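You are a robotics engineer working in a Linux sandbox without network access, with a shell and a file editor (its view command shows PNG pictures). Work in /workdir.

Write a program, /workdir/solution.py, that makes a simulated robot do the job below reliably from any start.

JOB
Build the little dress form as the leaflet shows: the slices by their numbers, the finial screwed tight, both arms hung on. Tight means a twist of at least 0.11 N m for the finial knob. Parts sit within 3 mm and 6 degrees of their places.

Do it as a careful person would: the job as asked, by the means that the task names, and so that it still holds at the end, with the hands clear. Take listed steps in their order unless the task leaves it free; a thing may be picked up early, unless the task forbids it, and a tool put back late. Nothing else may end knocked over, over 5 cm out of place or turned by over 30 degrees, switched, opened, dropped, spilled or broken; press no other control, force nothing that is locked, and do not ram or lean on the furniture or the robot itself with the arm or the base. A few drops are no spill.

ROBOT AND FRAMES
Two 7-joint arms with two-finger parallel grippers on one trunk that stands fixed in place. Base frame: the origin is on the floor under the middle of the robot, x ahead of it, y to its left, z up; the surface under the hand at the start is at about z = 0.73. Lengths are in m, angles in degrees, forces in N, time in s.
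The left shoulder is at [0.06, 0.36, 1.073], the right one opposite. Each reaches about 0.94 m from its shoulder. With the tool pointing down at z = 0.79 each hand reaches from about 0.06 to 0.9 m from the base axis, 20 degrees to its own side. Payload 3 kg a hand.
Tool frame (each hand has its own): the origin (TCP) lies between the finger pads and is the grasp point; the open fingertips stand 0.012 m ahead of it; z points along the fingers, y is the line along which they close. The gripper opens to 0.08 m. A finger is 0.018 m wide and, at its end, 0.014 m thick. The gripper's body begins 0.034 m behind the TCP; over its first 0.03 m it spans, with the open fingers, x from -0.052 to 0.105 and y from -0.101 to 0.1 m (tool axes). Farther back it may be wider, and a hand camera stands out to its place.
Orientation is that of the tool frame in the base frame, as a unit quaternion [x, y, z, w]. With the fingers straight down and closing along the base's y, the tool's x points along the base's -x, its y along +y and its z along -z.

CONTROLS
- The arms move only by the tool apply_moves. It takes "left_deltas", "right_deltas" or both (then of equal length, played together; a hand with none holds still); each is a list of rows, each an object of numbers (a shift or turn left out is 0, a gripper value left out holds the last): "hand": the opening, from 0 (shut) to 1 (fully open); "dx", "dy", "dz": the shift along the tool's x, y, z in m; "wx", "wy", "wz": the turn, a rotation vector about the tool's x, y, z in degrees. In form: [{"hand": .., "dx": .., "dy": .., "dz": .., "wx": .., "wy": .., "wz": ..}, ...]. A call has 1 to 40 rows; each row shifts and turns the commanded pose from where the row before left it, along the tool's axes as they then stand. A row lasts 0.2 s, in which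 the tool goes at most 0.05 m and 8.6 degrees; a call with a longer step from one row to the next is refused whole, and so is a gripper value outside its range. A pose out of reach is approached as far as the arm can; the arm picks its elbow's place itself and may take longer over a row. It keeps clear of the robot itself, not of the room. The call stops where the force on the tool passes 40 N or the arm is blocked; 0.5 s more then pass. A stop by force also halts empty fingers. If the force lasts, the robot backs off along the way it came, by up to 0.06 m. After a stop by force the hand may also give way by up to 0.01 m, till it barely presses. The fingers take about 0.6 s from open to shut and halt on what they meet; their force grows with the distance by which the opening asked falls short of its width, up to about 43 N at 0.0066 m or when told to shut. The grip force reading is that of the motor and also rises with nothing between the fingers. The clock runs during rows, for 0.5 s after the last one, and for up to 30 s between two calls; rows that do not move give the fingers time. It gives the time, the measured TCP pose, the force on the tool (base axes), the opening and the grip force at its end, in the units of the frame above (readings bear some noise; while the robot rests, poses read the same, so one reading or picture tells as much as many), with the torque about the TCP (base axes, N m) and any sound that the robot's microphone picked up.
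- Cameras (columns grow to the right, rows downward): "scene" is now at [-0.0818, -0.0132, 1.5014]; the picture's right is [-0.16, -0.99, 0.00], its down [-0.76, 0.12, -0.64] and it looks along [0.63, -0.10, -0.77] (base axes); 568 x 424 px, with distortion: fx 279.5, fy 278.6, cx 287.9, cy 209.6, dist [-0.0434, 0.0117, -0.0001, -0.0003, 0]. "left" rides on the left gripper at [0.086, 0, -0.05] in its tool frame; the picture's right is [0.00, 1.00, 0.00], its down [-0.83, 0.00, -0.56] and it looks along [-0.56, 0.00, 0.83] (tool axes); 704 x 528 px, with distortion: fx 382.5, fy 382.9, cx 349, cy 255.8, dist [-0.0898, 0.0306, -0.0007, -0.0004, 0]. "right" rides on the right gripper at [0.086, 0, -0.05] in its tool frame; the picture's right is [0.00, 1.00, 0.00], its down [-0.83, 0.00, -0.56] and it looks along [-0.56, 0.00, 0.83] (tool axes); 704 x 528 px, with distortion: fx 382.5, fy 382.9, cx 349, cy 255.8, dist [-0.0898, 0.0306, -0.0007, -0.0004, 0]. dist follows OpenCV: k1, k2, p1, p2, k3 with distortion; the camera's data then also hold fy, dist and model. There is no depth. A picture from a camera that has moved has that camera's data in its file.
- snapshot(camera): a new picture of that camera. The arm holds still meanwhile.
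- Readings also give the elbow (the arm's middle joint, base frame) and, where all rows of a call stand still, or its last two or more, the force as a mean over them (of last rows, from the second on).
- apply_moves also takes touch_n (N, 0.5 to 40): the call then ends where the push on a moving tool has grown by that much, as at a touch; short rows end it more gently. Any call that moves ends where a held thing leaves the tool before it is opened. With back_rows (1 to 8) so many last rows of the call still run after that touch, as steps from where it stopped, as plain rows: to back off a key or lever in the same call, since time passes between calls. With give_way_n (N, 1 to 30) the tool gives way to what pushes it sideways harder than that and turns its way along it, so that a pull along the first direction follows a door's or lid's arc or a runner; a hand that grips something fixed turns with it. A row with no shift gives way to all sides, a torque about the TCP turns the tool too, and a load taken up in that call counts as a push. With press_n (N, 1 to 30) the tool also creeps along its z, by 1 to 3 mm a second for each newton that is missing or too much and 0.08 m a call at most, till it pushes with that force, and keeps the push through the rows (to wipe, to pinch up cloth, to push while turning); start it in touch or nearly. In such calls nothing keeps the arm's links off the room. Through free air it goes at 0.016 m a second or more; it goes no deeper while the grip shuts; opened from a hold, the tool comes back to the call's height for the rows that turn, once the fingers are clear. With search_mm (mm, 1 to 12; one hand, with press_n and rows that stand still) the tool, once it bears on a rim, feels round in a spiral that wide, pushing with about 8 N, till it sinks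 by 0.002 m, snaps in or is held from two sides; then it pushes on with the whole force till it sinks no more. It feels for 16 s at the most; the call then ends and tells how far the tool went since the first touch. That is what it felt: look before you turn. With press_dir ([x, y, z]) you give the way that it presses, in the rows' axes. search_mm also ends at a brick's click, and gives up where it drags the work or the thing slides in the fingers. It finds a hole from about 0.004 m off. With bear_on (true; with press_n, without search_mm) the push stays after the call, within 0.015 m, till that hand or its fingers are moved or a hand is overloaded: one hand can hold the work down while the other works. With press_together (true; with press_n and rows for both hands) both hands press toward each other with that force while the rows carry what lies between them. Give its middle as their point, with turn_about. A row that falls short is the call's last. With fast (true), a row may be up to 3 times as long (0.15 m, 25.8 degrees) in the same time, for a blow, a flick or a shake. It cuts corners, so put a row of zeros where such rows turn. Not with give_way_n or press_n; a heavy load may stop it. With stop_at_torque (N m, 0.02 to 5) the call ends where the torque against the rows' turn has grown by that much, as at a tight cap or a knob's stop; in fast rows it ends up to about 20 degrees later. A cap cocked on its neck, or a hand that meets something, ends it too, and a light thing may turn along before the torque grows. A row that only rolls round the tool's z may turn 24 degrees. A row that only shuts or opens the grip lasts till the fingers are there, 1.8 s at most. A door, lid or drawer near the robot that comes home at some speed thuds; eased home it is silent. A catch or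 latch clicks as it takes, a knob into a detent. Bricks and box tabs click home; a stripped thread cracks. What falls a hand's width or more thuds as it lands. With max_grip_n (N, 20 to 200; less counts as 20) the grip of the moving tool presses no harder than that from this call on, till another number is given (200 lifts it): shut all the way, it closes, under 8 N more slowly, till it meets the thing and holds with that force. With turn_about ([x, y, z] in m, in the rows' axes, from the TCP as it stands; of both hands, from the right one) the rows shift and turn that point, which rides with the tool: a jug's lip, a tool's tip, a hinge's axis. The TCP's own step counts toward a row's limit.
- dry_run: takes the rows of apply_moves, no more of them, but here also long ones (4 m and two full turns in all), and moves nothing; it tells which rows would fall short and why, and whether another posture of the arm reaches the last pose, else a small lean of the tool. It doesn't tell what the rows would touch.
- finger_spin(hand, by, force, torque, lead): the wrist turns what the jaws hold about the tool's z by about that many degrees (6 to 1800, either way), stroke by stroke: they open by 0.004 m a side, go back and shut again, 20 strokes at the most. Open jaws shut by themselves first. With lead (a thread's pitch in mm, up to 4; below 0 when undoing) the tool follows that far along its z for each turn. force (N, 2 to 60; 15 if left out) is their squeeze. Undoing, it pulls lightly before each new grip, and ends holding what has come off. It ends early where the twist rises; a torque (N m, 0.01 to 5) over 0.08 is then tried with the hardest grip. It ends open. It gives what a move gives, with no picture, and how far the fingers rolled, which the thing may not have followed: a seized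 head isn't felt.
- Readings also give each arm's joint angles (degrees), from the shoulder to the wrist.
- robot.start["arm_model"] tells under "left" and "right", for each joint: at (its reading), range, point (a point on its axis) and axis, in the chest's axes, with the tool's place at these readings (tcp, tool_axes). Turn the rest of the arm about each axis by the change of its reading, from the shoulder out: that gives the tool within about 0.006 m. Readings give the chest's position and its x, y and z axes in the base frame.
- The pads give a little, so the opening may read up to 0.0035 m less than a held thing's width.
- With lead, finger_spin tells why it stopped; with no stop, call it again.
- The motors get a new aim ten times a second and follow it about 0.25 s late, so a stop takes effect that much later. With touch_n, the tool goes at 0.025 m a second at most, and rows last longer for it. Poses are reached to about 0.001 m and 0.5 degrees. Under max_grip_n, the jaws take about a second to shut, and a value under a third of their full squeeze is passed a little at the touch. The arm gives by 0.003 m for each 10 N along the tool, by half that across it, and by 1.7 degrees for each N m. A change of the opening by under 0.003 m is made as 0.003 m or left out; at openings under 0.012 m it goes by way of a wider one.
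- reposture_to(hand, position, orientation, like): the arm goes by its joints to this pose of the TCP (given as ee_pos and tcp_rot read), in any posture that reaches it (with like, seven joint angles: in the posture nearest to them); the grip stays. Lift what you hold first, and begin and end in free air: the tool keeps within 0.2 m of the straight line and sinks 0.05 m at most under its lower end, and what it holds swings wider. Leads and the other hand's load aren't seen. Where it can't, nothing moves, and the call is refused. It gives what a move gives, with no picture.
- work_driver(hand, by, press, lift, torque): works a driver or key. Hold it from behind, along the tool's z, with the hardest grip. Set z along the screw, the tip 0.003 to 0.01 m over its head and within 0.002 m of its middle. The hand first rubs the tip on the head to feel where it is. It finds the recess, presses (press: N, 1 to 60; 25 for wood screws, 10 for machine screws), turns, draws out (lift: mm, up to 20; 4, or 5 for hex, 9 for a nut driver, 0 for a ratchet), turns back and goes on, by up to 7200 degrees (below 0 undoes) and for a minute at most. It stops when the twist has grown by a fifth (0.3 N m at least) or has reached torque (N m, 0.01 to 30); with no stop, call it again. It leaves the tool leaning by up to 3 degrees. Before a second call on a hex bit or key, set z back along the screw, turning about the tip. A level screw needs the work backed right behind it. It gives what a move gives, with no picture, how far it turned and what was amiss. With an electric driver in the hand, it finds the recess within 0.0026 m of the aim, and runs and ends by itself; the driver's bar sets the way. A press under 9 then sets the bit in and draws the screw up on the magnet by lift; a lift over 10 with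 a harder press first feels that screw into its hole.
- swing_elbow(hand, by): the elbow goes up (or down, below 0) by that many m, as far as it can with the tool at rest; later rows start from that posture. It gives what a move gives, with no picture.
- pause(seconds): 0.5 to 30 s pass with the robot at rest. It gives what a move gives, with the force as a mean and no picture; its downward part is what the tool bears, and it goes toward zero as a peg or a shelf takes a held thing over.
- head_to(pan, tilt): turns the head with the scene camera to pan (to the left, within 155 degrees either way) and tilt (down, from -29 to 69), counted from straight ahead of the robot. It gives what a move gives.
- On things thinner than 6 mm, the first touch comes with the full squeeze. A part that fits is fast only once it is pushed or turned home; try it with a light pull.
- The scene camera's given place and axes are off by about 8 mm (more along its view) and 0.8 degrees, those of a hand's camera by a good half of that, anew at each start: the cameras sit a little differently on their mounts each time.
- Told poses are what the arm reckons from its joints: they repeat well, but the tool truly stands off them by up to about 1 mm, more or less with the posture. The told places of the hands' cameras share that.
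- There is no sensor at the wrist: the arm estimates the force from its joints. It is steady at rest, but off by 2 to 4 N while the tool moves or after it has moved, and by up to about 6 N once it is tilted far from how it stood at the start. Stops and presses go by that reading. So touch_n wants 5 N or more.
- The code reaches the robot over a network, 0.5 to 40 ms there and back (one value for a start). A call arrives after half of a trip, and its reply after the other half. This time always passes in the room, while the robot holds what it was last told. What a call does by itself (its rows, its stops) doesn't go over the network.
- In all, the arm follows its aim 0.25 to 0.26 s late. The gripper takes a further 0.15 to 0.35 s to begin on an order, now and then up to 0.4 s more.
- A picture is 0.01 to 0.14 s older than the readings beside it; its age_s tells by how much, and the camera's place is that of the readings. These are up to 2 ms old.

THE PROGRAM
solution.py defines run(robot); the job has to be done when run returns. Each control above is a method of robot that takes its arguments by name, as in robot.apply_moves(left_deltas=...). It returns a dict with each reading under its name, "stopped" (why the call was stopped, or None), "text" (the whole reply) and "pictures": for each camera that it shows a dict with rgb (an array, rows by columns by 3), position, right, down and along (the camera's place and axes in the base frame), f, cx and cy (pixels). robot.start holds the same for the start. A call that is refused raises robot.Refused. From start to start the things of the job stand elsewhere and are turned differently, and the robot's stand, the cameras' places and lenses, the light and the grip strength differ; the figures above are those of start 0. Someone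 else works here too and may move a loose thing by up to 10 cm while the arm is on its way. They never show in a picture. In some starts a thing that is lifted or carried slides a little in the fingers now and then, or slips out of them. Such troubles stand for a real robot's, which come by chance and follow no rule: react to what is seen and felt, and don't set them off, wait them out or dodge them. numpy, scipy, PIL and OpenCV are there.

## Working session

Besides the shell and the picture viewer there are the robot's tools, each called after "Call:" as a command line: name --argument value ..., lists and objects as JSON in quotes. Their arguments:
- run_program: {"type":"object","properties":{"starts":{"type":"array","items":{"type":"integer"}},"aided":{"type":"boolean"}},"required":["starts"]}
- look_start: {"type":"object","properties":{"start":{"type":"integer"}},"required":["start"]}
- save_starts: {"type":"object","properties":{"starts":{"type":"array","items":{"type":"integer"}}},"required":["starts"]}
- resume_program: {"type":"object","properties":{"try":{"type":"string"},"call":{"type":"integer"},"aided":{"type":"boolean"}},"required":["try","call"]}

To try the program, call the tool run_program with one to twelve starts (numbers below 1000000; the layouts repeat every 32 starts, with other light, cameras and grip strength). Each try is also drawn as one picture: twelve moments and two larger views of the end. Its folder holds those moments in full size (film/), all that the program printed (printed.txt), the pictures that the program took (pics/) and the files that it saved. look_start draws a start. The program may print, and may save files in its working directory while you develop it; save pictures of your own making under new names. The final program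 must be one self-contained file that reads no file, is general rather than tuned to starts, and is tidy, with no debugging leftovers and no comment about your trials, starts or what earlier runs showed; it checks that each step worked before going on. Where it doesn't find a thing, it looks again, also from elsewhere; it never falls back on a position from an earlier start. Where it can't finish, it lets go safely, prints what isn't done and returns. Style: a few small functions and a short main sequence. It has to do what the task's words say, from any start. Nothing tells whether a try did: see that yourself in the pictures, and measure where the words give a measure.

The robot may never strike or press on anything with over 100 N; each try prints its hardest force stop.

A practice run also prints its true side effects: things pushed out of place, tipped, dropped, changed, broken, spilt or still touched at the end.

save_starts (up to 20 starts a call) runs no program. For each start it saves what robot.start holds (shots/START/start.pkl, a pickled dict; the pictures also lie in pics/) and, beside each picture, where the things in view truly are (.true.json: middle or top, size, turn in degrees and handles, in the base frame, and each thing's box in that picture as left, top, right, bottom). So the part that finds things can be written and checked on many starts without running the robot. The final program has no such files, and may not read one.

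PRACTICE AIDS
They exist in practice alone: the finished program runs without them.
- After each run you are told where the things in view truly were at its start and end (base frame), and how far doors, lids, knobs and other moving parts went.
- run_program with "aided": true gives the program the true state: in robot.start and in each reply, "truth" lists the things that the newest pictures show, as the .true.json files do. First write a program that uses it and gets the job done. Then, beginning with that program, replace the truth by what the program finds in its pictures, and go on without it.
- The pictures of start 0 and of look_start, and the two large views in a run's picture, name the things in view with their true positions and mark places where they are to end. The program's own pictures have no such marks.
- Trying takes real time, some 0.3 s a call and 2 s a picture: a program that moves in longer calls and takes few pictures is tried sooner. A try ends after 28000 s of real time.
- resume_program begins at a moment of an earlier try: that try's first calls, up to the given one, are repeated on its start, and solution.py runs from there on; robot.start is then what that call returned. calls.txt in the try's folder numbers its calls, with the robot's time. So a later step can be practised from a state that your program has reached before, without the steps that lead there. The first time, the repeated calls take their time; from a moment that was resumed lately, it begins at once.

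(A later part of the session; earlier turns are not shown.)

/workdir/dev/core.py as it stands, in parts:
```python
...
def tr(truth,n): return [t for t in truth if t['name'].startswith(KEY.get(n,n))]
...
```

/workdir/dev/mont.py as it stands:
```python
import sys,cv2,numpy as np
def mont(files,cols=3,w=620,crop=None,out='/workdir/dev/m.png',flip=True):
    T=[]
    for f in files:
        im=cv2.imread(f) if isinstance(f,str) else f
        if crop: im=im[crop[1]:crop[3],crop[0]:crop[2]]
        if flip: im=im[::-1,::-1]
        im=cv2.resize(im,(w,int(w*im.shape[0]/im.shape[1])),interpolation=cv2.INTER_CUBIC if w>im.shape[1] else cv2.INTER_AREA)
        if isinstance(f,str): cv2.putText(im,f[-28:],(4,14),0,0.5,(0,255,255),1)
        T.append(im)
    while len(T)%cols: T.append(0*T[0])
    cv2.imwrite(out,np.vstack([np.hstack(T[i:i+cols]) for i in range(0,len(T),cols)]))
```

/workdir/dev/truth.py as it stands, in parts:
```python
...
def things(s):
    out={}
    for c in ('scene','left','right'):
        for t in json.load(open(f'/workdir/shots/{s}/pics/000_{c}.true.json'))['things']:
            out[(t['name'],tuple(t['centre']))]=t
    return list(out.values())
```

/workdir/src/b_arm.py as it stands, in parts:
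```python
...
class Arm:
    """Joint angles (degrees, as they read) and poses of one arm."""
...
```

```bash
cd /workdir; cat src/c_shape.py src/d_view.py
```

```text
# ---------------------------------------------------------------- the look of things (in mm)

def oval(a, front, back, z, count=32):
    """The outline of a slice; its front is toward -y."""
    around = np.arange(count) * 2 * np.pi / count
    x, y = (np.sign(v) * abs(v) ** 0.8 for v in (np.cos(around), np.sin(around)))
    return np.c_[a * x, np.where(y < 0, front, back) * y, np.full(count, z)]


def lathe(*profile, x=0.0, y=0.0, count=20):
    """The points of a round body, from its (radius, height) pairs."""
    around = np.arange(count) * 2 * np.pi / count
    return np.array([(x + r * np.cos(a), y + r * np.sin(a), z) for r, z in profile for a in around])


def block(xs, ys, zs):
    return np.array(list(itertools.product(xs, ys, zs)), float)


def square(half, zs, x=0.0):
    return block((x - half, x + half), (-half, half), zs)


class Shape:
    """Convex pieces, each a material and its corners, with points along their edges and skin."""

    def __init__(self, pieces, spacing=1.5):
        self.planes, edges, skin = [], [], []
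        for material, corners in pieces:
            hull = ConvexHull(corners * MM)
            self.planes.append(np.unique(hull.equations.round(7), axis=0))
            edges += self.edge_points(hull, spacing * MM)
            skin += [(*row, material) for row in self.skin_points(hull, 1.6 * spacing * MM)]
        self.edges = np.array(edges)
        skin = list(itertools.compress(skin, self.depth(np.array([row[0] for row in skin])) < 2e-5))
        self.points, self.normals, self.materials = (np.array(column) for column in zip(*skin))
        self.corners = np.concatenate([corners for _, corners in pieces]) * MM
        self.box = np.array([self.corners.min(0), self.corners.max(0)])
        self.middle, self.radius = self.box.mean(0), norm(np.ptp(self.box, axis=0)) / 2

    @staticmethod
    def edge_points(hull, spacing):
        """Rows of a point, the way its edge runs and the normals of the faces beside it."""
        rows = []
        for face, corner in np.ndindex(hull.neighbors.shape):
            normals = hull.equations[[face, hull.neighbors[face, corner]], :3]
            if face < hull.neighbors[face, corner] and normals[0] @ normals[1] < 0.99999:
                a, b = hull.points[np.delete(hull.simplices[face], corner)]
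                count = max(1, round(norm(b - a) / spacing))
                rows += [(a + (b - a) * (i + 0.5) / count, unit(b - a), *normals) for i in range(count)]
        return rows

    @staticmethod
    def skin_points(hull, spacing):
        """Evenly spread points on the faces, each with its normal."""
        a, b, c = hull.points[hull.simplices].transpose(1, 0, 2)
        areas = np.cumsum(norm(np.cross(b - a, c - a), axis=1)) / 2
        face = np.searchsorted(areas, np.arange(0, areas[-1], spacing ** 2))
        shares = np.outer(np.arange(len(face)), (0.7549, 0.5698)) % 1
        u, v = np.where(shares.sum(1, keepdims=True) > 1, 1 - shares, shares).T[..., None]
        return zip(a[face] + u * (b - a)[face] + v * (c - a)[face], hull.equations[face, :3])

    def depth(self, points):
        """How deep the points lie inside."""
        return -np.min([(points @ p[:, :3].T + p[:, 3]).max(1) for p in self.planes], axis=0)

    def hides(self, eye, points, slack=0.4 * MM):
        """Which of the points the shape hides from the eye."""
        hidden, length = np.zeros(len(points), bool), norm(points - eye, axis=1)
        for planes in self.planes:
            rate = (points - eye) @ planes[:, :3].T + 1e-12
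            cross = -(planes[:, :3] @ eye + planes[:, 3] + 5e-5) / rate
            enter = np.where(rate < 0, cross, 0).max(1)
            hidden |= (enter < np.where(rate > 0, cross, 9).min(1)) & (enter < 1 - slack / length)
        return hidden


OUTLINES = np.array([(43, 26, 29), (44, 27, 30), (40, 25, 27), (32, 22, 21), (33, 23, 21),
                     (37, 29, 23), (40, 33, 25), (46, 25, 24), (50, 19, 20)], float)
SLICES = {"hem": "purple", "hip": "blue", "belly": "teal", "waist": "red",
          "midriff": "lime", "rib": "orange", "bust": "pink", "shoulder": "yellow"}


def pegs(z):
    return [("wood", lathe((r, z), (r, z + 6.7), (r - 1.2, z + 7.9), x=x)) for x, r in ((14, 5.65), (-14, 3.85))]


def slice_shape(number, colour):
    def section(z, extra=0.0):
        return oval(*(OUTLINES[number - 1] * (20 - z) + OUTLINES[number] * z) / 20 + extra, z)

    pieces = [("linen", np.r_[section(0), section(20)]),
              (colour, np.r_[section(7.1, 0.2), section(12.7, 0.2)])]
    pieces += [("black", lathe((r, -0.1), (r, 1), x=x)) for x, r in ((14, 5.9), (-14, 4.1))]
    if number < len(SLICES):
        return Shape(pieces + pegs(20) + [(colour, lathe((7.4, 19), (7.4, 20.1), y=-12.5))])
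    return Shape(pieces + [("black", square(4.3, (19, 20.1), x)) for x in (-37, 37)]
                 + [("wood", square(6, (20, 30))), (colour, lathe((7.4, 19), (7.4, 20.1), x=-19))])


SHAPES = {name: slice_shape(i + 1, colour) for i, (name, colour) in enumerate(SLICES.items())}
SHAPES["stand"] = Shape([("walnut", np.r_[oval(*OUTLINES[0], 68), oval(*OUTLINES[0], 75)]),
                         ("black", lathe((65, 0), (65, 8), (14, 20), count=40)),
                         ("black", lathe((9, 20), (9, 68)))] + pegs(75))
SHAPES["neck"] = Shape([("linen", lathe((15.5, 0), (12.45, 26), count=32)),
                        ("brass", lathe((2.95, 26), (2.95, 38.5), (2.1, 39.8), count=12)), ("black", square(6.25, (-0.1, 1)))])
SHAPES["disc"] = Shape([("walnut", lathe((14.35, 0), (14.35, 4.6), count=32))])
SHAPES["finial"] = Shape([("brass", lathe((7.8, 0), (7.5, 3), (5, 6))),
                          ("brass", lathe((5, 6), (10.5, 11.1), (11, 20), (5.9, 26.4), (0.3, 29))),
                          ("black", lathe((3.2, -0.1), (3.2, 1), count=12))])
SHAPES["arm"] = Shape([
    ("linen", np.concatenate([lathe((1.5, 0), (3.7, 2), (4.4, 5.5), (3.7, 9), (1.5, 11), x=x, y=y, count=8)
                              for x in (-3.9, 27) for y in (-5.4, 5.4)])),
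    ("linen", lathe((8, 7), (11, 3), (8.5, -82), (7.5, -85), (5.5, -86.4), x=25.5)),
    ("wood", square(4, (-16, 1)))])
SHAPES["board"] = Shape([("green", block((-165, 165), (-440, 440), (-9, 0)))], 8)
SHAPES["rack"] = Shape([("wood", np.r_[oval(50, 12, 12, 0), oval(50, 12, 12, 95)])], 3)
SHAPES["leaflet"] = Shape([("paper", np.r_[block((-96, -93), (-210, 210), (4,)), block((43, 46), (-210, 210), (265,))]),
                           ("paper", block((-96, 96), (-210, 210), (0, 3)))], 6)
FINGER = Shape([("black", block((-10, 10), (-0.5, 15.5), (-7, 13))),
                ("paper", np.r_[block((-10, 10), (7, 16), (-5,)), block((-12, 12), (11, 29), (-24, -40))])], 6)


# ---------------------------------------------------------------- pictures

# For each material: the two ends of its range of tints (log red and log blue over green, counted from
# the board's green), the tolerance around them, and its least and greatest brightness.
TINTS = {"linen": ((0.43, 0.03), (0.46, 0.0), 0.04, 35, 255), "wood": ((0.53, -0.11), (0.62, -0.26), 0.05, 35, 255),
         "walnut": ((0.57, 0.03), (0.72, -0.06), 0.05, 0, 150), "black": ((0.38, 0.15), (0.44, 0.1), 0.08, 0, 120),
         "paper": ((0.38, 0.13), (0.42, 0.06), 0.04, 70, 255), "brass": ((0.57, -0.55), (0.68, -1.4), 0.1, 0, 255),
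         "purple": ((0.56, 0.4), (0.8, 0.85), 0.08, 0, 255), "blue": ((0.27, 0.42), (-0.05, 0.75), 0.09, 0, 255),
         "teal": ((0.08, 0.14), (-0.55, 0.19), 0.045, 0, 255), "red": ((0.9, 0.04), (1.6, 0.08), 0.08, 0, 255),
         "lime": ((0.12, -0.16), (-0.2, -0.3), 0.055, 0, 255), "orange": ((0.76, -0.22), (1.0, -0.6), 0.07, 0, 255),
         "pink": ((0.7, 0.26), (0.92, 0.36), 0.06, 0, 255), "yellow": ((0.54, -0.48), (0.6, -1.1), 0.08, 0, 255)}


def tint(colour):
    return np.log(colour[..., ::2] + 4) - np.log(colour[..., 1:2] + 4)


class View:
    """A picture, the pose and colour cast of its camera, and the shapes (with poses) that screen it."""

    def __init__(self, picture, pose, cast=None, screens=()):
        self.rgb = picture["rgb"].astype(np.float32)
        self.lens = np.array([[picture["f"], 0, picture["cx"]], [0, picture["fy"], picture["cy"]], [0, 0, 1]])
        self.distortion = np.array(picture["dist"], float)
        self.pose, self.cast, self.screens, self.maps = pose, cast, list(screens), {}

    def project(self, points):
        """The pixels of points in the base frame."""
        local = apply(inv(self.pose), points)
        x, y = np.moveaxis(local[..., :2] / np.maximum(local[..., 2:], 1e-3), -1, 0).clip(-2, 2)
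        k1, k2, p1, p2, k3 = self.distortion
        rr = x * x + y * y
        scale = 1 + rr * (k1 + rr * (k2 + rr * k3)) + 2 * p1 * y + 2 * p2 * x
        return np.stack([x * scale + p2 * rr, y * scale + p1 * rr], -1) * self.lens.diagonal()[:2] + self.lens[:2, 2]

    def onto(self, pixels, z):
        """Where the rays through the pixels meet the level plane at height z."""
        flat = cv2.undistortPointsIter(np.array(pixels, float).reshape(-1, 1, 2), self.lens, self.distortion,
                                       None, None, (3, 20, 1e-6)).reshape(-1, 2)
        rays = np.c_[flat, np.ones(len(flat))] @ self.pose[:3, :3].T
        return self.pose[:3, 3] + rays * ((z - self.pose[2, 3]) / np.minimum(rays[:, 2:], -1e-3))

    def sample(self, pixels, image=None):
        image = self.rgb if image is None else image
        flat = pixels.reshape(-1, 2).astype(np.float32)
        padded = np.resize(flat, (len(flat) // 512 + 1, 512, 2)) if len(flat) else np.zeros((1, 1, 2), np.float32)
        values = cv2.remap(image, padded, None, cv2.INTER_LINEAR, borderMode=cv2.BORDER_REPLICATE)
        return values.reshape(-1, *image.shape[2:])[:len(flat)].reshape(pixels.shape[:-1] + image.shape[2:])

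    def frames(self, points, border=3):
        pixels = self.project(points)
        return ((pixels > border) & (pixels < np.array(self.rgb.shape[1::-1]) - border)).all(-1)

    def shows(self, points, screens=()):
        """Which points lie in the picture and behind no screen."""
        seen = self.frames(points)
        for shape, pose in self.screens + list(screens):
            eye, local = inv(pose)[:3] @ self.pose[:, 3], apply(inv(pose), points[seen])
            near = norm(np.cross(unit(local - eye), shape.middle - eye), axis=1) < shape.radius
            seen[np.flatnonzero(seen)[near]] = ~shape.hides(eye, local[near])
        return seen

    def outline(self, shape, pose, screens=()):
        """Points on the shape's creases and contours that show, and the way they run."""
        points, ways, normals = shape.edges[:, 0], shape.edges[:, 1], shape.edges[:, 2:]
        facing = np.einsum("nij,nj->ni", normals, inv(pose)[:3] @ self.pose[:, 3] - points) > 0
        crease = (normals[:, 0] * normals[:, 1]).sum(1) < 0.6
        keep = np.flatnonzero((facing[:, 0] != facing[:, 1]) | (facing.all(1) & crease))
        keep = keep[self.shows(apply(pose, points[keep]), [(shape, pose), *screens])]
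        return points[keep], ways[keep]

    def likeness(self, material):
        """For each pixel, how much it looks like that material (0 to 1)."""
        if material not in self.maps:
            first, last, tolerance, dark, bright = TINTS[material]
            smooth, way = cv2.GaussianBlur(self.rgb, (0, 0), 0.7), np.subtract(last, first, dtype=np.float32)
            off = tint(smooth) - np.float32(self.cast + first)
            off -= (off @ way / (way @ way)).clip(0, 1)[..., None] * way
            lit = (smooth[..., 1] >= dark) & (smooth[..., 1] <= bright)
            self.maps[material] = np.exp(-(off[..., 0] ** 2 + off[..., 1] ** 2) / np.float32(2 * tolerance ** 2)) * lit
        return self.maps[material]

    def contrast(self, pixels, normals, offsets):
        """How sharply the picture changes across an edge, at these offsets from each of its pixels."""
        along = np.linspace(-1.5, 1.5, 3)[:, None, None, None] * normals[:, None, ::-1] * (1, -1)
        colour = self.sample(pixels[:, None] + offsets[:, None] * normals[:, None] + along).mean(0)
        change = gaussian_filter1d(colour, 1.4, axis=1, order=1, mode="nearest") * 2
        shade = (change * unit(colour + 5)).sum(2)
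        hue = np.maximum((change ** 2).sum(2) - shade ** 2, 0)
        return np.sqrt(shade ** 2 + 16 * hue) / (norm(colour.mean(1), axis=1, keepdims=True) + 30)


def fit(shape, pose, views, spread, reach=8, screens=(), prior=None):
    """Moves a shape till its edges lie on those in the pictures; gives its pose and the share that do.

    spread: how far it may be off, along (mm) and about (degrees) the base axes; reach: in pixels.
    """
    prior = pose if prior is None else prior
    spread = np.maximum(np.r_[np.multiply(spread[:3], MM), np.radians(spread[3:])], 1e-6)
    for width in (reach, max(reach / 2, 3), 3):
        offsets, middle = np.arange(-width - 2, width + 2.1, 0.5), apply(pose, shape.middle)
        found = [edge_evidence(view, shape, pose, offsets, screens) for view in views]
        slopes, evidence = (np.concatenate(column) for column in zip(*found))
        if len(slopes) < 12:
            return pose, 0.0
        drift = np.r_[middle - apply(prior, shape.middle), unscrew(pose @ inv(prior))[3:]]
        step = np.zeros(6)
        for blur in np.geomspace(width / 2.5, 0.8, 12):
            weights = evidence * np.exp(-0.5 * ((offsets - (slopes @ step)[:, None]) / blur) ** 2)
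            total = weights.sum(1) + 1e-9
            trust = total / (total + 0.4) / (6 * max(blur, 1) ** 2)
            step = np.linalg.solve((slopes.T * trust) @ slopes + np.diag(spread ** -2),
                                   slopes.T @ (trust * (weights @ offsets) / total) - drift / spread ** 2)
        pose = shift(*middle) @ screw(step) @ shift(*-middle) @ pose
    return pose, np.mean(np.max(evidence * (abs(offsets - (slopes @ step)[:, None]) < 0.6), axis=1))


def edge_evidence(view, shape, pose, offsets, screens):
    """For each edge point: how it moves across its edge with the pose, and where edges are seen."""
    points, ways = view.outline(shape, pose, screens)
    points, ways = apply(pose, points), ways @ pose[:3, :3].T
    pixels = view.project(points)
    motion = (view.project(points[:, None] + 1e-5 * np.eye(3)) - pixels[:, None]) / 1e-5
    normals = unit(np.einsum("ni,nij->nj", ways, motion))[:, ::-1] * (1, -1)
    across = np.einsum("nij,nj->ni", motion, normals)
    contrast = view.contrast(pixels, normals, offsets)
    crest = maximum_filter1d(contrast, 7, axis=1) + 1e-6
    evidence = (contrast / crest) ** 4 * crest ** 2 / (crest ** 2 + 0.05 ** 2)
    return np.c_[across, np.cross(points - apply(pose, shape.middle), across)], evidence
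```

```bash
cd /workdir; cat src/e_calib.py src/f_search.py; cat dev/core.py; cat dev/t10.py; cat dev/mk.sh
```

```text
# ---------------------------------------------------------------- the board, whose grid sets the cameras right

BOARD_Z, TABLE_Z = 0.739, 0.730
MOUNT = shift(0.086, 0, -0.05) @ turn("y", -34.2) @ turn("z", 90)


def told_pose(picture):
    pose = shift(*picture["position"])
    pose[:3, :3] = Rotation.from_matrix(np.c_[picture["right"], picture["down"], picture["along"]]).as_matrix()
    return pose


def greenish(colour):
    return (colour[..., 1] > 1.05 * colour[..., 0]) & (colour[..., 1] > 0.95 * colour[..., 2])


def find_board(views):
    """The board is the large green rectangle on the table."""
    step = 4 * MM
    x, y = np.meshgrid(np.arange(0, 1.2, step), np.arange(-0.9, 0.9, step))
    plane, votes = np.dstack([x, y, np.full_like(x, BOARD_Z)]), np.zeros(x.shape)
    for view in views:
        seen = view.frames(plane) & (norm(plane - view.pose[:3, 3], axis=2) < 2 * (view.pose[2, 3] - BOARD_Z))
        votes[seen] += np.where(greenish(view.sample(view.project(plane[seen]))), 1, -0.6)
    best, patch = (0, None), np.dstack([*np.meshgrid(np.arange(-65, 66), np.arange(-120, 121)), np.zeros((241, 131))])
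    for yaw in np.arange(-10, 10.1, 1.0):
        inside = (abs(apply(turn("z", -yaw), patch * step))[..., :2] < SHAPES["board"].box[1, :2]).all(2)
        match = cv2.filter2D(np.sign(votes), -1, inside / inside.sum(), borderType=cv2.BORDER_CONSTANT)
        if match.max() > best[0]:
            best = match.max(), shift(*plane.reshape(-1, 3)[match.argmax()]) @ turn("z", yaw)
    if best[0] < 0.3:
        raise Trouble("the work board is not seen")
    return best[1]


def colour_cast(views, board):
    """The tint of the board's green in these views."""
    points = apply(board, SHAPES["board"].points)
    colours = np.concatenate([view.sample(view.project(points[view.shows(points)])) for view in views])
    return np.median(tint(colours[greenish(colours)]), axis=0)


def grid_lines(view, board, reach):
    """Pieces of the board's main grid lines: a point of each, its normal and the ray that it is seen on."""
    xs, ys = np.arange(-150, 151, 50) * MM, np.arange(-425, 426, 50) * MM
    middles, normals = np.array([((x, y + 0.025, 0), (1, 0, 0)) for x in xs for y in ys[:-1]]
                                + [((x + 0.025, y, 0), (0, 1, 0)) for x in xs[:-1] for y in ys]).transpose(1, 0, 2)
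    near = view.frames(apply(board, middles), 25) & (norm(apply(board, middles) - view.pose[:3, 3], axis=1) < 0.45)
    middles, normals = middles[near], normals[near]
    offsets, along = np.arange(-reach, reach, 0.25 * MM), np.linspace(-0.018, 0.018, 19)
    colour = view.sample(view.project(apply(board, middles[:, None, None] + offsets[:, None, None] * normals[:, None, None]
                                            + along[:, None] * np.cross(normals, UP)[:, None, None])))
    bright = np.log(colour.sum(3) + 3).mean(2)
    ridge = gaussian_filter1d(bright, 2, mode="nearest") - gaussian_filter1d(bright, 8, mode="nearest")
    crest = ridge[:, 1:-1].argmax(1) + 1
    before, top, after = (ridge[np.arange(len(ridge)), crest + i] for i in (-1, 0, 1))
    offset = offsets[crest] + 0.25 * MM * np.clip((after - before) / np.maximum(4 * top - 2 * (before + after), 1e-9), -1, 1)
    good = (greenish(colour).mean((1, 2)) > 0.9) & (top > 0.03)
    return middles[good], normals[good], apply(inv(view.pose) @ board, middles + offset[:, None] * normals)[good]


def grid_errors(camera, board, lines):
    middles, normals, rays = lines
    camera = inv(board) @ camera
    rays = rays @ camera[:3, :3].T
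    return ((camera[:3, 3] - rays * camera[2, 3] / rays[:, 2:] - middles) * normals).sum(1) / MM


def calibrate(views):
    """Corrects the poses of one camera's views; gives the error of its mount and the board's pose."""
    told, board, guess = [view.pose for view in views], find_board(views), np.zeros(10)

    def poses(x):
        return [pose @ screw(x) for pose in told], board @ screw(np.r_[x[6:9], 0, 0, x[9]])

    def errors(x):
        cameras, where = poses(x)
        return np.concatenate([grid_errors(camera, where, found) for camera, found in zip(cameras, lines)]
                              + [x * (50, 50, 50, 30, 30, 30, 10, 10, 500, 10)])

    for reach in (14 * MM, 8 * MM, 4 * MM, 3 * MM):
        lines = [grid_lines(view, poses(guess)[1], reach) for view in views]
        guess = least_squares(errors, guess, loss="cauchy", f_scale=reach * 150).x
        for view, pose in zip(views, poses(guess)[0]):
            view.pose = pose
    if np.sum(abs(errors(guess)) < 0.5) < 80:
        raise Trouble("the board's grid is not seen well")
    return screw(guess), poses(guess)[1]


# ---------------------------------------------------------------- finding parts

# For each kind of part: the material that gives it away, and the ways it can lie.
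UPRIGHT = np.eye(4)
KINDS = {name: (colour, [UPRIGHT]) for name, colour in SLICES.items()}
KINDS.update(stand=("walnut", [UPRIGHT]), disc=("walnut", [UPRIGHT]), neck=("brass", [UPRIGHT, turn("y", 97)]),
             finial=("brass", [turn("y", 84), UPRIGHT]), arm=("linen", [turn("x", 90), turn("x", -90)]))


def colour_match(shape, pose, views, shifts=np.zeros((1, 3)), screens=()):
    """How well the pictures show the shape's materials where they should, for each shift of it (0 to 1)."""
    found = {}
    for view in views:
        points = apply(pose, shape.points)
        facing = (shape.normals @ pose[:3, :3].T * unit(view.pose[:3, 3] - points)).sum(1) > 0.35
        for material in np.unique(shape.materials[facing]):
            own = points[facing & (shape.materials == material)]
            own = own[::len(own) // 30 + 1]
            own = own[view.shows(own, screens)]
            if len(own) > 2:
                likeness = view.sample(view.project(own + shifts[:, None]), view.likeness(material))
                found.setdefault(material, []).append(likeness)
    means = [np.hstack(likeness).mean(1) + 0.03 for likeness in found.values()]
    return np.exp(np.log(means).mean(0)) if means else np.zeros(len(shifts))


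def colour_spots(material, views, plane, size):
    """The places in a level plane (a grid of points) where most of the material shows."""
    votes, count = np.zeros(plane.shape[:2]), np.full(plane.shape[:2], 0.3)
    for view in views:
        weight = view.frames(plane) * (0.3 / norm(plane - view.pose[:3, 3], axis=2)).clip(0, 1) ** 3
        votes, count = votes + weight * view.sample(view.project(plane), view.likeness(material)), count + weight
    votes = cv2.GaussianBlur(votes / count, (0, 0), size / norm(plane[0, 1] - plane[0, 0]))
    peaks = (votes == cv2.dilate(votes, np.ones((9, 9)))) & (votes > 0.02)
    return plane[peaks][np.argsort(-votes[peaks])[:6]]


def judge(shape, pose, views, spread, reach=8, screens=()):
    """Fits the shape; gives how well the pictures bear it out (0 to 1), and its pose."""
    pose, edges = fit(shape, pose, views, spread, reach, screens)
    return edges * colour_match(shape, pose, views, screens=[(shape, pose), *screens])[0], pose


def nearest(views, point, count=3):
    seeing = [view for view in views if view.frames(point, 20) and view.shows(point[None])[0]]
    return sorted(seeing, key=lambda view: norm(view.pose[:3, 3] - point))[:count]


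def search(kind, views, area):
    """Looks for a part that lies within an area (a grid of points); gives its rating and pose."""
    shape, (key, rests), guesses = SHAPES[kind], KINDS[kind], []
    shifts = block(*[np.arange(-9, 10, 3)] * 2, (0,)) * MM
    for rest in rests:
        rest = shift(z=-apply(rest, shape.corners)[:, 2].min()) @ rest
        marks = apply(rest, shape.points[(shape.materials == key) & (shape.normals @ rest[2, :3] > 0.6)])
        mark, round_ = marks.mean(0), kind in ("neck", "disc", "finial") and rest[2, 2] > 0.9
        for spot in colour_spots(key, views, area + mark[2] * UP, max(3 * MM, marks.std(0).mean())):
            close, best = nearest(views, spot, 2), (0, None)
            for yaw in (0,) if round_ else range(0, 360, 15):
                pose = shift(*spot) @ turn("z", yaw) @ shift(*-mark) @ rest
                match = colour_match(shape, pose, close, shifts)
                if match.max() > best[0]:
                    best = match.max(), shift(*shifts[match.argmax()]) @ pose
            guesses.append(best)
    guesses = sorted(guesses, key=lambda guess: -guess[0])[:4]
    return max((judge(shape, pose, nearest(views, apply(pose, shape.middle)), (6, 6, 4, 6, 6, 10), 10)
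                for match, pose in guesses if match > max(0.15, 0.6 * guesses[0][0])),
               key=lambda result: result[0], default=(0.0, None))


def grid_around(pose, depth, width):
    x, y = np.meshgrid(np.arange(-depth, depth, 4 * MM), np.arange(-width, width, 4 * MM))
    return apply(pose, np.dstack([x, y, np.zeros_like(x)]))
import glob,os,pickle,time,sys
_files=[f for f in sorted(glob.glob('/workdir/src/[a-y]_*.py'))]
exec(compile(''.join(open(f).read() for f in _files),'all','exec'))
from mont import mont
np.set_printoptions(suppress=True,precision=2,linewidth=200)
def overlay(v,items,size=None,zoom=None,screens=(),out=600):
    """items: list of (shape,pose[,color])"""
    pts=[v.project(apply(it[1],v.outline(it[0],it[1],screens)[0])) for it in items]
    allp=np.concatenate(pts) if sum(map(len,pts)) else np.array([[0,0],[700,520.]])
    c=(allp.min(0)+allp.max(0))/2; s=size or np.ptp(allp,axis=0).max()*1.15+16; k=out/s
    A=np.array([[k,0,out/2-k*c[0]],[0,k,out/2-k*c[1]]])
    im=cv2.warpAffine(np.ascontiguousarray(v.rgb[...,::-1]).clip(0,255).astype(np.uint8),A,(out,out),flags=cv2.INTER_CUBIC)
    for it,p in zip(items,pts):
        for q in p: cv2.circle(im,tuple(int(round(x*8)) for x in A@np.r_[q,1]),8,it[2] if len(it)>2 else (255,255,0),-1,cv2.LINE_AA,3)
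    return im
def tpose(t,name=None):
    sh=SHAPES[name]
    return shift(*t['centre'])@turn('z',t['yaw'])@shift(*-sh.middle)
def diff(a,b,shape=None):
    m=np.zeros(3) if shape is None else shape.middle
    return np.r_[(apply(a,m)-apply(b,m))*1e3,np.degrees(unscrew(a@inv(b))[3:])]
def tcp(l,h):
    T=shift(*l[h+'_ee_pos']); T[:3,:3]=Rotation.from_quat(l[h+'_tcp_rot']).as_matrix(); return T
def hand_view(h,pic,l,corr=np.eye(4)):
    T=placed(told_pose(pic)@inv(MOUNT),np.array(l[h+'_ee_pos'])); g=l[h+'_finger_gap']/2
    return View(pic,T@MOUNT@corr,None,[(FINGER,T@turn('z',a)@shift(y=g)) for a in (0,180)])
KEY={'neck':'form neck','disc':'neck disc','stand':'dress form stand','arm':'form arm','board':'green work','leaflet':'dress form leaflet'}
def tr(truth,n): return [t for t in truth if t['name'].startswith(KEY.get(n,n))]
STARTS=[1,4,5,8,9,11,15,16,20,25,26,28]
def survey(s):
    out,truth=pickle.load(open(f'/workdir/runs/007_start{s}/survey.pkl','rb')); C=pickle.load(open('/workdir/dev/cal.pkl','rb'))[s]
    V=[hand_view(*o,C[o[0]+'c']) for o in out[1:]]; sv=View(out[0][1],told_pose(out[0][1])); B=C['leftB']
    sv.pose=B@inv(fit(SHAPES['board'],find_board([sv]),[sv],(20,20,10,1,1,2))[0])@sv.pose
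    for W in (V[:5],V[5:],[sv]):
        c=colour_cast(W,B)
        for v in W: v.cast=c
    return sv,V,B,truth
from core import *
import core
J=core.judge; log=[]
def judge2(*a,**k):
    r=J(*a,**k); log.append(r); return r
core.judge=judge2
for s in [int(a) for a in sys.argv[1:]] or STARTS:
    sv,V,B,truth=survey(s); t0=time.time(); o=[]
    for n in list(SLICES)+['stand','neck','disc','finial']:
        t=tr(truth,n)[0]; log.clear(); q,P=search(n,V,grid_around(B@shift(.02),.26,.58))
        if P is None: o.append(n+' NONE'); continue
        e=(apply(P,SHAPES[n].middle)-t['centre'])*1e3; ey=wrap(heading(P[:3,0])-t['yaw']) if n not in('neck','disc','finial') else 0; et=angle(P[:3,2],UP)-t['tilt']
        sec=max([r[0] for r in log if norm(apply(r[1],SHAPES[n].middle)-apply(P,SHAPES[n].middle))>.015],default=0)
        o.append('%s %.2f%s'%(n[:4],q,'/%.2f'%sec if sec else '')+(' BAD %s %.0f %.0f'%(e.round(1),ey,et) if norm(e)>2 or abs(ey)>2 or abs(et)>4 else ''))
    print(s,'%.0fs'%(time.time()-t0),' | '.join(o),flush=True)
#!/bin/bash
# usage: mk.sh expfile parts...   -> /workdir/solution.py
cd /workdir/src; e=$1; shift
cat "$@" > /workdir/solution.py; [ -n "$e" ] && cat /workdir/dev/$e >> /workdir/solution.py
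python3 -m py_compile /workdir/solution.py
```

```bash
cd /workdir; cat dev/x_common.py; cat dev/e_mech.py; cat dev/e_t.py; cat dev/t5.py; cat dev/mont.py; cat dev/truth.py; ls start0/pics; cat start0/pics/000_scene.true.json 2>/dev/null | head -50
```

```text
import pickle
MOUNT = shift(0.086, 0, -0.05) @ turn("y", -34.2) @ turn("z", 90)
LOG = open("log.txt", "w")
def log(*a): print(*a, file=LOG, flush=True)
OUT = [(43,26,29),(44,27,30),(40,25,27),(32,22,21),(33,23,21),(37,29,23),(40,33,25),(46,25,24),(50,19,20)]
NAMES = "hem hip belly waist midriff rib bust shoulder".split()
def lookat(target, dist, yaw, pitch):
    T = shift(*target) @ turn("z", yaw) @ turn("y", pitch - 55.8) @ DOWN @ placed(MOUNT, np.zeros(3))
    return T @ shift(z=-dist) @ inv(MOUNT)
def find(truth, name): return [t for t in truth if t["name"].startswith(name)]
def slice_pose(t, k):
    f, b = max(OUT[k][1], OUT[k+1][1]), max(OUT[k][2], OUT[k+1][2])
    return shift(*t["centre"]) @ turn("z", t["yaw"]) @ shift(0, -(b - f) / 2 * MM, -t["size"][2] / 2)
def show(h, tag, T=None):
    e = unscrew((h.aim if T is None else T) ); d = (h.pose[:3,3] - e[:3]) * 1e3
    log(tag, h.side, "err", d.round(2), "F", h.force, "M", h.reply[h.side + "_wrist_torque"], "gap", h.gap, h.reply[h.side + "_grip_force"], "t", h.reply["time"], h.stopped or "")
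def travel(h, goal, z):
    a = placed(h.aim, np.r_[h.aim[:2, 3], max(z, h.aim[2, 3])]); b = placed(goal, np.r_[goal[:2, 3], max(z, goal[2, 3])])
    ok = h.follow(glide(h.aim, a) + glide(a, b, spin=h.spin(a, b)) + glide(b, goal))
    if not ok or norm(h.pose[:3,3] - goal[:3,3]) > 0.003: show(h, "TRAVEL", goal); log(h.reply[h.side + "_joint angles"])
def park(h): travel(h, shift(0.36, 0.46 * h.sign, 1.12) @ DOWN, 1.1)
def snap(h, name=None, cam=None):
    r = h.robot.snapshot(camera=cam or h.side); pic = r["pictures"][cam or h.side]
    if name:
        cv2.imwrite(name + ".png", pic["rgb"][..., ::-1]); pickle.dump((pic, r.get("truth"), {k: v for k, v in h.reply.items() if k != "pictures"}), open(name + ".pkl", "wb"))
    return r.get("truth")
def run(robot):
    H = {s: Hand(robot, s) for s in ("left", "right")}
    for h in H.values(): park(h)
    T0 = snap(H["left"], cam="scene") + robot.start["truth"]
    t = find(T0, "dress form stand")[0]; S = shift(*t["centre"][:2], 0.814) @ turn("z", t["yaw"])
    last = None
    for k, n in enumerate(NAMES):
        P = slice_pose(find(T0, n)[0], k); goal = S @ shift(z=0.02 * k)
        h = H["left" if P[1, 3] > S[1, 3] else "right"]
        if last not in (None, h): park(last)
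        last = h
        peg = k in (1, 2, 4) 
        mid = (OUT[k][2] + OUT[k+1][2] - OUT[k][1] - OUT[k+1][1]) / 4 * MM
        opts = [shift(0.001, 0, 0.033) @ turn("z", a) @ DOWN for a in (90, -90)] if peg else [shift(0, mid, 0.0145) @ turn("z", a) @ DOWN for a in (0, 180)]
        G = min(opts, key=lambda G: max(abs(h.roll(P @ G)), abs(h.roll(goal @ G))))
        log("==", n, h.side, "peg" if peg else "side", h.roll(P @ G), h.roll(goal @ G))
        z = goal[2, 3] + 0.06
        h.fingers(0.055 if peg else 0.078); travel(h, shift(z=0.04) @ P @ G, z); snap(h, n + "_pre")
        h.move(P @ G, 0.02); h.fingers(0, max_grip_n=30); show(h, "grip"); snap(h, n + "_grip")
        travel(h, shift(z=0.03) @ goal @ G, z); tr = snap(h, n + "_over"); show(h, "over")
        Q = slice_pose(find(tr, n)[0], k); log("inhand", (unscrew(inv(G) @ inv(Q) @ h.pose) * [1e3,1e3,1e3,57.3,57.3,57.3]).round(1), find(tr, n)[0]["tilt"])
        offs = [(0, 0)]
        if k in (0, 1, 6): offs = [(1, 0), (-1, 0), (2, 0), (-2, 0), (0, 1), (0, -1), (0, 2), (0, -2), (0, 0)]
        for dx, dy in offs:
            g = goal @ shift(dx * MM, dy * MM) @ G
            h.move(shift(z=0.011) @ g, 0.02); show(h, "hover %s %s" % (dx, dy))
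            h.move(shift(z=-0.003) @ g, 0.002, rest=0, touch_n=7); show(h, "  touch", g)
            h.follow([h.aim] * 6, press_n=10); show(h, "  press", g)
            if (dx, dy) != (0, 0): h.move(shift(z=0.011) @ h.aim, 0.005)
        if h.pose[2, 3] - g[2, 3] > 0.002:
            h.follow([h.aim] * 4, press_n=10, search_mm=4); show(h, "  search", g); log(h.reply["text"][:400])
        snap(h, n + "_in")
        h.fingers(h.gap + 0.016); h.move(shift(z=0.05) @ h.aim); tr = snap(h, n + "_done"); log(find(tr, n), find(tr, "dress form stand"))
    park(last)
np.set_printoptions(suppress=True,precision=1,linewidth=200)
def extra(r): return [l[:200] for l in r["text"].split("\n") if not l.startswith(("right_", "left_", "chest", "head", "time", "stops so", "left joints", "right joints"))]
def go(h, q):
    t = h.reply["time"]; q0 = h.joints
    try: h.assume(q)
    except h.robot.Refused as e: log("REFUSED", q, str(e)[:400]); return False
    log("go dt %.1f maxdq %.0f" % (h.reply["time"] - t, abs(q - q0).max()), q, "dq", h.joints - q, "err", ((h.pose - h.aim)[:3, 3] * 1e3), extra(h.reply)); return True
def run(robot):
    H = {s: Hand(robot, s) for s in ("left", "right")}
    for h in H.values(): go(h, h.postures([shift(0.36, 0.46 * h.sign, 1.12) @ DOWN])[0][0])
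    h = H["right"]
    for x, y, yaw in [(0.5, -0.36, 0), (0.6, 0.1, 150), (0.3, 0.3, 0), (0.7, -0.3, -90), (0.39, -0.36, 0), (0.35, -0.33, 90), (0.285, -0.497, 85), (0.27, -0.42, 0), (0.27, -0.42, 180), (0.31, -0.36, 30), (0.5, -0.1, 0)]:
        P = shift(x, y, 0.8) @ turn("z", yaw) @ DOWN
        log("==", x, y, yaw)
        if x > 0.45: P = shift(z=0.1) @ P
        q, c = h.postures([shift(z=0.1) @ P, P])
        if q is None: log("none"); continue
        if not go(h, q[0]): continue
        log(robot.dry_run(right_deltas=rows_through([h.aim, P]))["text"][:300])
        h.move(P); log(" down", q[1], h.joints - q[1], ((h.pose - h.aim)[:3, 3] * 1e3), extra(h.reply))
        h.move(shift(z=0.1) @ P); log(" up", h.joints - q[0], ((h.pose - h.aim)[:3, 3] * 1e3), extra(h.reply))
from refine import *
def ld(f,h):
    v=geo.load(f,h); return View(v.pic,v.told@calib0.twist(G[h])),v.last
def tcp(l,h):
    T=shift(*l[h+'_ee_pos']); T[:3,:3]=Rotation.from_quat(l[h+'_tcp_rot']).as_matrix(); return T
def fingers(gap):
    g=gap/2/MM
    return Shape([("black",c*(1,s,1)+(0,s*g,0)) for s in (1,-1) for c in (block((-9,9),(0,14),(-12,12)),np.r_[block((-9,9),(5,17),(-10,)),block((-14,14),(18,48),(-40,))])],3)
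if __name__=='__main__':
  I=[]
  for n in ('arm_pre','arm_grip','arm_own','arm_u1','arm_u2','arm_u3'):
    f='../runs/005_start0/%s.pkl'%n
    if not os.path.exists(f): continue
    v,l=ld(f,'left' if '_u' in n else 'right'); T=tcp(l,'right'); print(n,T[:3,3],l['right_finger_gap'])
    if n in('arm_pre','arm_grip'): A=shift(0.675,-0.428,0.834)@turn('z',90); Gr=inv(T)@A
    I.append(overlay(v,[(fingers(l['right_finger_gap']),T,(0,0,255)),(SHAPES['arm'],T@Gr)]))
  mont(I,3,600)
import sys,cv2,numpy as np
def mont(files,cols=3,w=620,crop=None,out='/workdir/dev/m.png',flip=True):
    T=[]
    for f in files:
        im=cv2.imread(f) if isinstance(f,str) else f
        if crop: im=im[crop[1]:crop[3],crop[0]:crop[2]]
        if flip: im=im[::-1,::-1]
        im=cv2.resize(im,(w,int(w*im.shape[0]/im.shape[1])),interpolation=cv2.INTER_CUBIC if w>im.shape[1] else cv2.INTER_AREA)
        if isinstance(f,str): cv2.putText(im,f[-28:],(4,14),0,0.5,(0,255,255),1)
        T.append(im)
    while len(T)%cols: T.append(0*T[0])
    cv2.imwrite(out,np.vstack([np.hstack(T[i:i+cols]) for i in range(0,len(T),cols)]))
import json,glob,pickle
def things(s):
    out={}
    for c in ('scene','left','right'):
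        for t in json.load(open(f'/workdir/shots/{s}/pics/000_{c}.true.json'))['things']:
            out[(t['name'],tuple(t['centre']))]=t
    return list(out.values())
000_left.json
000_left.png
000_right.json
000_right.png
000_scene.json
000_scene.png
```

View /workdir/start0/pics/000_scene.png

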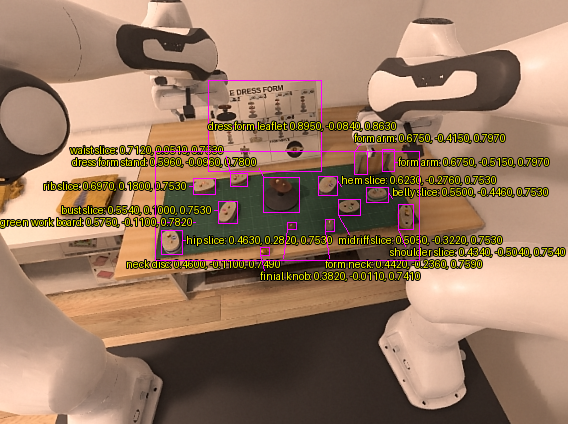

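View /workdir/start0/pics/000_left.png

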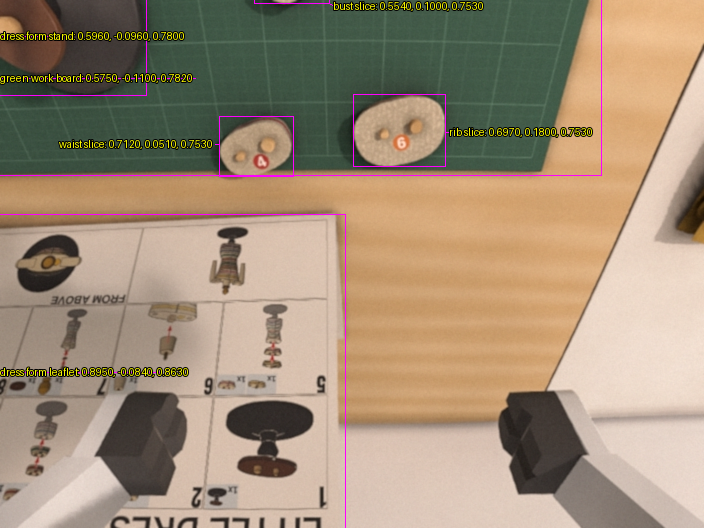

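```bash
cd /workdir/dev; cat > t11.py <<'E'
from core import *
from truth import things
L,R=Arm(1),Arm(-1)
for s in range(32):
    T=things(s); b=tr(T,'board')[0]; st=tr(T,'stand')[0]; lf=tr(T,'leaflet')
    c=np.array(st['centre']); o='%2d B(%.2f,%.2f) S(%.2f,%.2f,%4.0f) r(%.2f,%.2f)'%(s,*b['centre'][:2],*c[:2],st['yaw'],norm((c-L.shoulder)[:2]),norm((c-R.shoulder)[:2]))
    o+=' lf dx %.2f'%(lf[0]['centre'][0]-c[0]) if lf else ''
    for n in list(SLICES)+['neck','disc','finial','arm']:
        for t in tr(T,n):
            p=np.array(t['centre']); rl,rr=norm((p-L.shoulder)[:2]),norm((p-R.shoulder)[:2])
            ok=[0.33<r<0.79 for r in (rl,rr)]
            if not any(ok): o+=' %s(%.2f,%.2f|%.2f,%.2f)'%(n,*p[:2],rl,rr)
            if t.get('tilt',0)>5 and n!='finial': o+=' %s:t%.0f'%(n,t['tilt'])
    print(o)
print(things(0)[0])
E
python3 t11.py
```

```text
 0 B(0.57,-0.11) S(0.60,-0.10,  40) r(0.70,0.60) lf dx 0.30
 1 B(0.43,-0.12) S(0.50,-0.13,  25) r(0.65,0.49) lf dx 0.25 shoulder(0.28,-0.50|0.89,0.26)
 2 B(0.62,0.09) S(0.71,0.04, -63) r(0.73,0.77)
 3 B(0.57,0.04) S(0.62,0.07,   9) r(0.63,0.71) lf dx 0.26
 4 B(0.71,-0.06) S(0.74,-0.10, -89) r(0.82,0.73) waist(0.85,0.06|0.84,0.89)
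 5 B(0.62,0.04) S(0.69,0.09,-116) r(0.68,0.77) rib:t13
 6 B(0.57,0.10) S(0.59,0.12, -95) r(0.59,0.71)
 7 B(0.57,0.02) S(0.57,-0.07, -96) r(0.66,0.59) lf dx 0.34
 8 B(0.62,-0.01) S(0.73,-0.07,-180) r(0.79,0.73) neck:t97
 9 B(0.72,0.04) S(0.80,0.03,-111) r(0.81,0.84)
10 B(0.63,0.09) S(0.73,0.06, 101) r(0.73,0.79)
11 B(0.42,-0.00) S(0.52,-0.03,  18) r(0.60,0.57) lf dx 0.25 hip(0.35,0.44|0.30,0.85)
12 B(0.73,0.00) S(0.74,-0.03, -14) r(0.78,0.76) neck(0.85,0.14|0.82,0.94)
13 B(0.58,0.04) S(0.63,0.03, -91) r(0.66,0.70) lf dx 0.27
14 B(0.57,-0.11) S(0.61,-0.15,  75) r(0.76,0.59) lf dx 0.27
15 B(0.52,-0.10) S(0.54,-0.05,   0) r(0.63,0.57) lf dx 0.30 rib:t14
16 B(0.52,-0.11) S(0.54,-0.09, 149) r(0.66,0.55) lf dx 0.31
17 B(0.62,-0.01) S(0.63,-0.01, 165) r(0.67,0.67) lf dx 0.32
18 B(0.62,-0.00) S(0.64,-0.00, -90) r(0.68,0.68) lf dx 0.26
19 B(0.62,-0.01) S(0.68,-0.01, 103) r(0.72,0.71) lf dx 0.25
20 B(0.57,-0.01) S(0.59,-0.01, -90) r(0.65,0.64) lf dx 0.32 rib:t12
21 B(0.62,0.08) S(0.69,0.07, -93) r(0.69,0.77)
22 B(0.63,-0.12) S(0.65,-0.12, -89) r(0.76,0.64) waist(0.77,0.00|0.79,0.79)
23 B(0.63,0.10) S(0.67,0.17, 161) r(0.64,0.80)
24 B(0.62,-0.11) S(0.62,-0.21, 161) r(0.80,0.58)
25 B(0.63,0.06) S(0.58,-0.05, 173) r(0.66,0.60) waist:t16
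26 B(0.57,0.04) S(0.64,0.07,  67) r(0.65,0.72) lf dx 0.26 hip:t14
27 B(0.53,-0.02) S(0.60,-0.07,  30) r(0.69,0.62) lf dx 0.24
28 B(0.71,0.03) S(0.82,0.04,  88) r(0.83,0.87)
29 B(0.52,-0.00) S(0.62,-0.01,-101) r(0.67,0.67) lf dx 0.22 hip(0.38,0.37|0.32,0.80) shoulder(0.38,-0.39|0.82,0.32)
30 B(0.62,-0.01) S(0.70,-0.02,  -5) r(0.74,0.73) lf dx 0.23
31 B(0.62,-0.02) S(0.67,-0.06, 169) r(0.74,0.68)
{'name': 'dress form stand', 'centre': [0.596, -0.096, 0.78], 'size': [0.13, 0.13, 0.083], 'yaw': 40.0, 'tilt': 0, 'foot_top_z': [0.739, 0.822], 'box': [500, 215, 614, 330]}
```

```bash
cd /workdir; ls runs/005_start0 runs/006_start0 | head -100; cd dev; python3 -c "
from mont import mont
mont(['../runs/005_start0/arm_u%d.png'%i for i in (1,2,3)]+['../runs/005_start0/arm_own.png'],2,700)"
```

```text
runs/005_start0:
arm_grip.pkl
arm_grip.png
arm_pre.pkl
arm_pre.png
arm_u1.pkl
arm_u1.png
arm_u2.pkl
arm_u2.png
arm_u3.pkl
arm_u3.png
calls.txt
film
film.png
formk_grip.pkl
formk_grip.png
formk_own.pkl
formk_own.png
formk_pre.pkl
formk_pre.png
formk_u1.pkl
formk_u1.png
formk_u2.pkl
formk_u2.png
formk_u3.pkl
formk_u3.png
hem e_grip.pkl
hem e_grip.png
hem e_own.pkl
hem e_own.png
hem e_pre.pkl
hem e_pre.png
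hem e_u1.pkl
hem e_u1.png
hem e_u2.pkl
hem e_u2.png
hem e_u3.pkl
hem e_u3.png
neckc_grip.pkl
neckc_grip.png
neckc_own.pkl
neckc_own.png
neckc_pre.pkl
neckc_pre.png
neckc_u1.pkl
neckc_u1.png
neckc_u2.pkl
neckc_u2.png
neckc_u3.pkl
neckc_u3.png
pics
printed.txt
shoue_grip.pkl
shoue_grip.png
shoue_own.pkl
shoue_own.png
shoue_pre.pkl
shoue_pre.png
shoue_u1.pkl
shoue_u1.png
shoue_u2.pkl
shoue_u2.png
shoue_u3.pkl
shoue_u3.png
solution.py

runs/006_start0:
calls.txt
film
film.png
l_bust0.pkl
l_bust0.png
l_bust1.pkl
l_bust1.png
l_bust2.pkl
l_bust2.png
l_hip0.pkl
l_hip0.png
l_hip1.pkl
l_hip1.png
l_hip2.pkl
l_hip2.png
l_rib0.pkl
l_rib0.png
l_rib1.pkl
l_rib1.png
l_rib2.pkl
l_rib2.png
l_waist0.pkl
l_waist0.png
l_waist1.pkl
l_waist1.png
l_waist2.pkl
l_waist2.png
pics
printed.txt
r_arm0.pkl
r_arm0.png
r_arm1.pkl
r_arm1.png[ WARN:0@0.061] global loadsave.cpp:275 findDecoder imread_('../runs/005_start0/arm_own.png'): can't open/read file: check file path/integrity
Traceback (most recent call last):
  File "<string>", line 3, in <module>
    mont(['../runs/005_start0/arm_u%d.png'%i for i in (1,2,3)]+['../runs/005_start0/arm_own.png'],2,700)
    ~~~~^^^^^^^^^^^^^^^^^^^^^^^^^^^^^^^^^^^^^^^^^^^^^^^^^^^^^^^^^^^^^^^^^^^^^^^^^^^^^^^^^^^^^^^^^^^^^^^^
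  File "/workdir/dev/mont.py", line 7, in mont
    if flip: im=im[::-1,::-1]
                ~~^^^^^^^^^^^
TypeError: 'NoneType' object is not subscriptable
```

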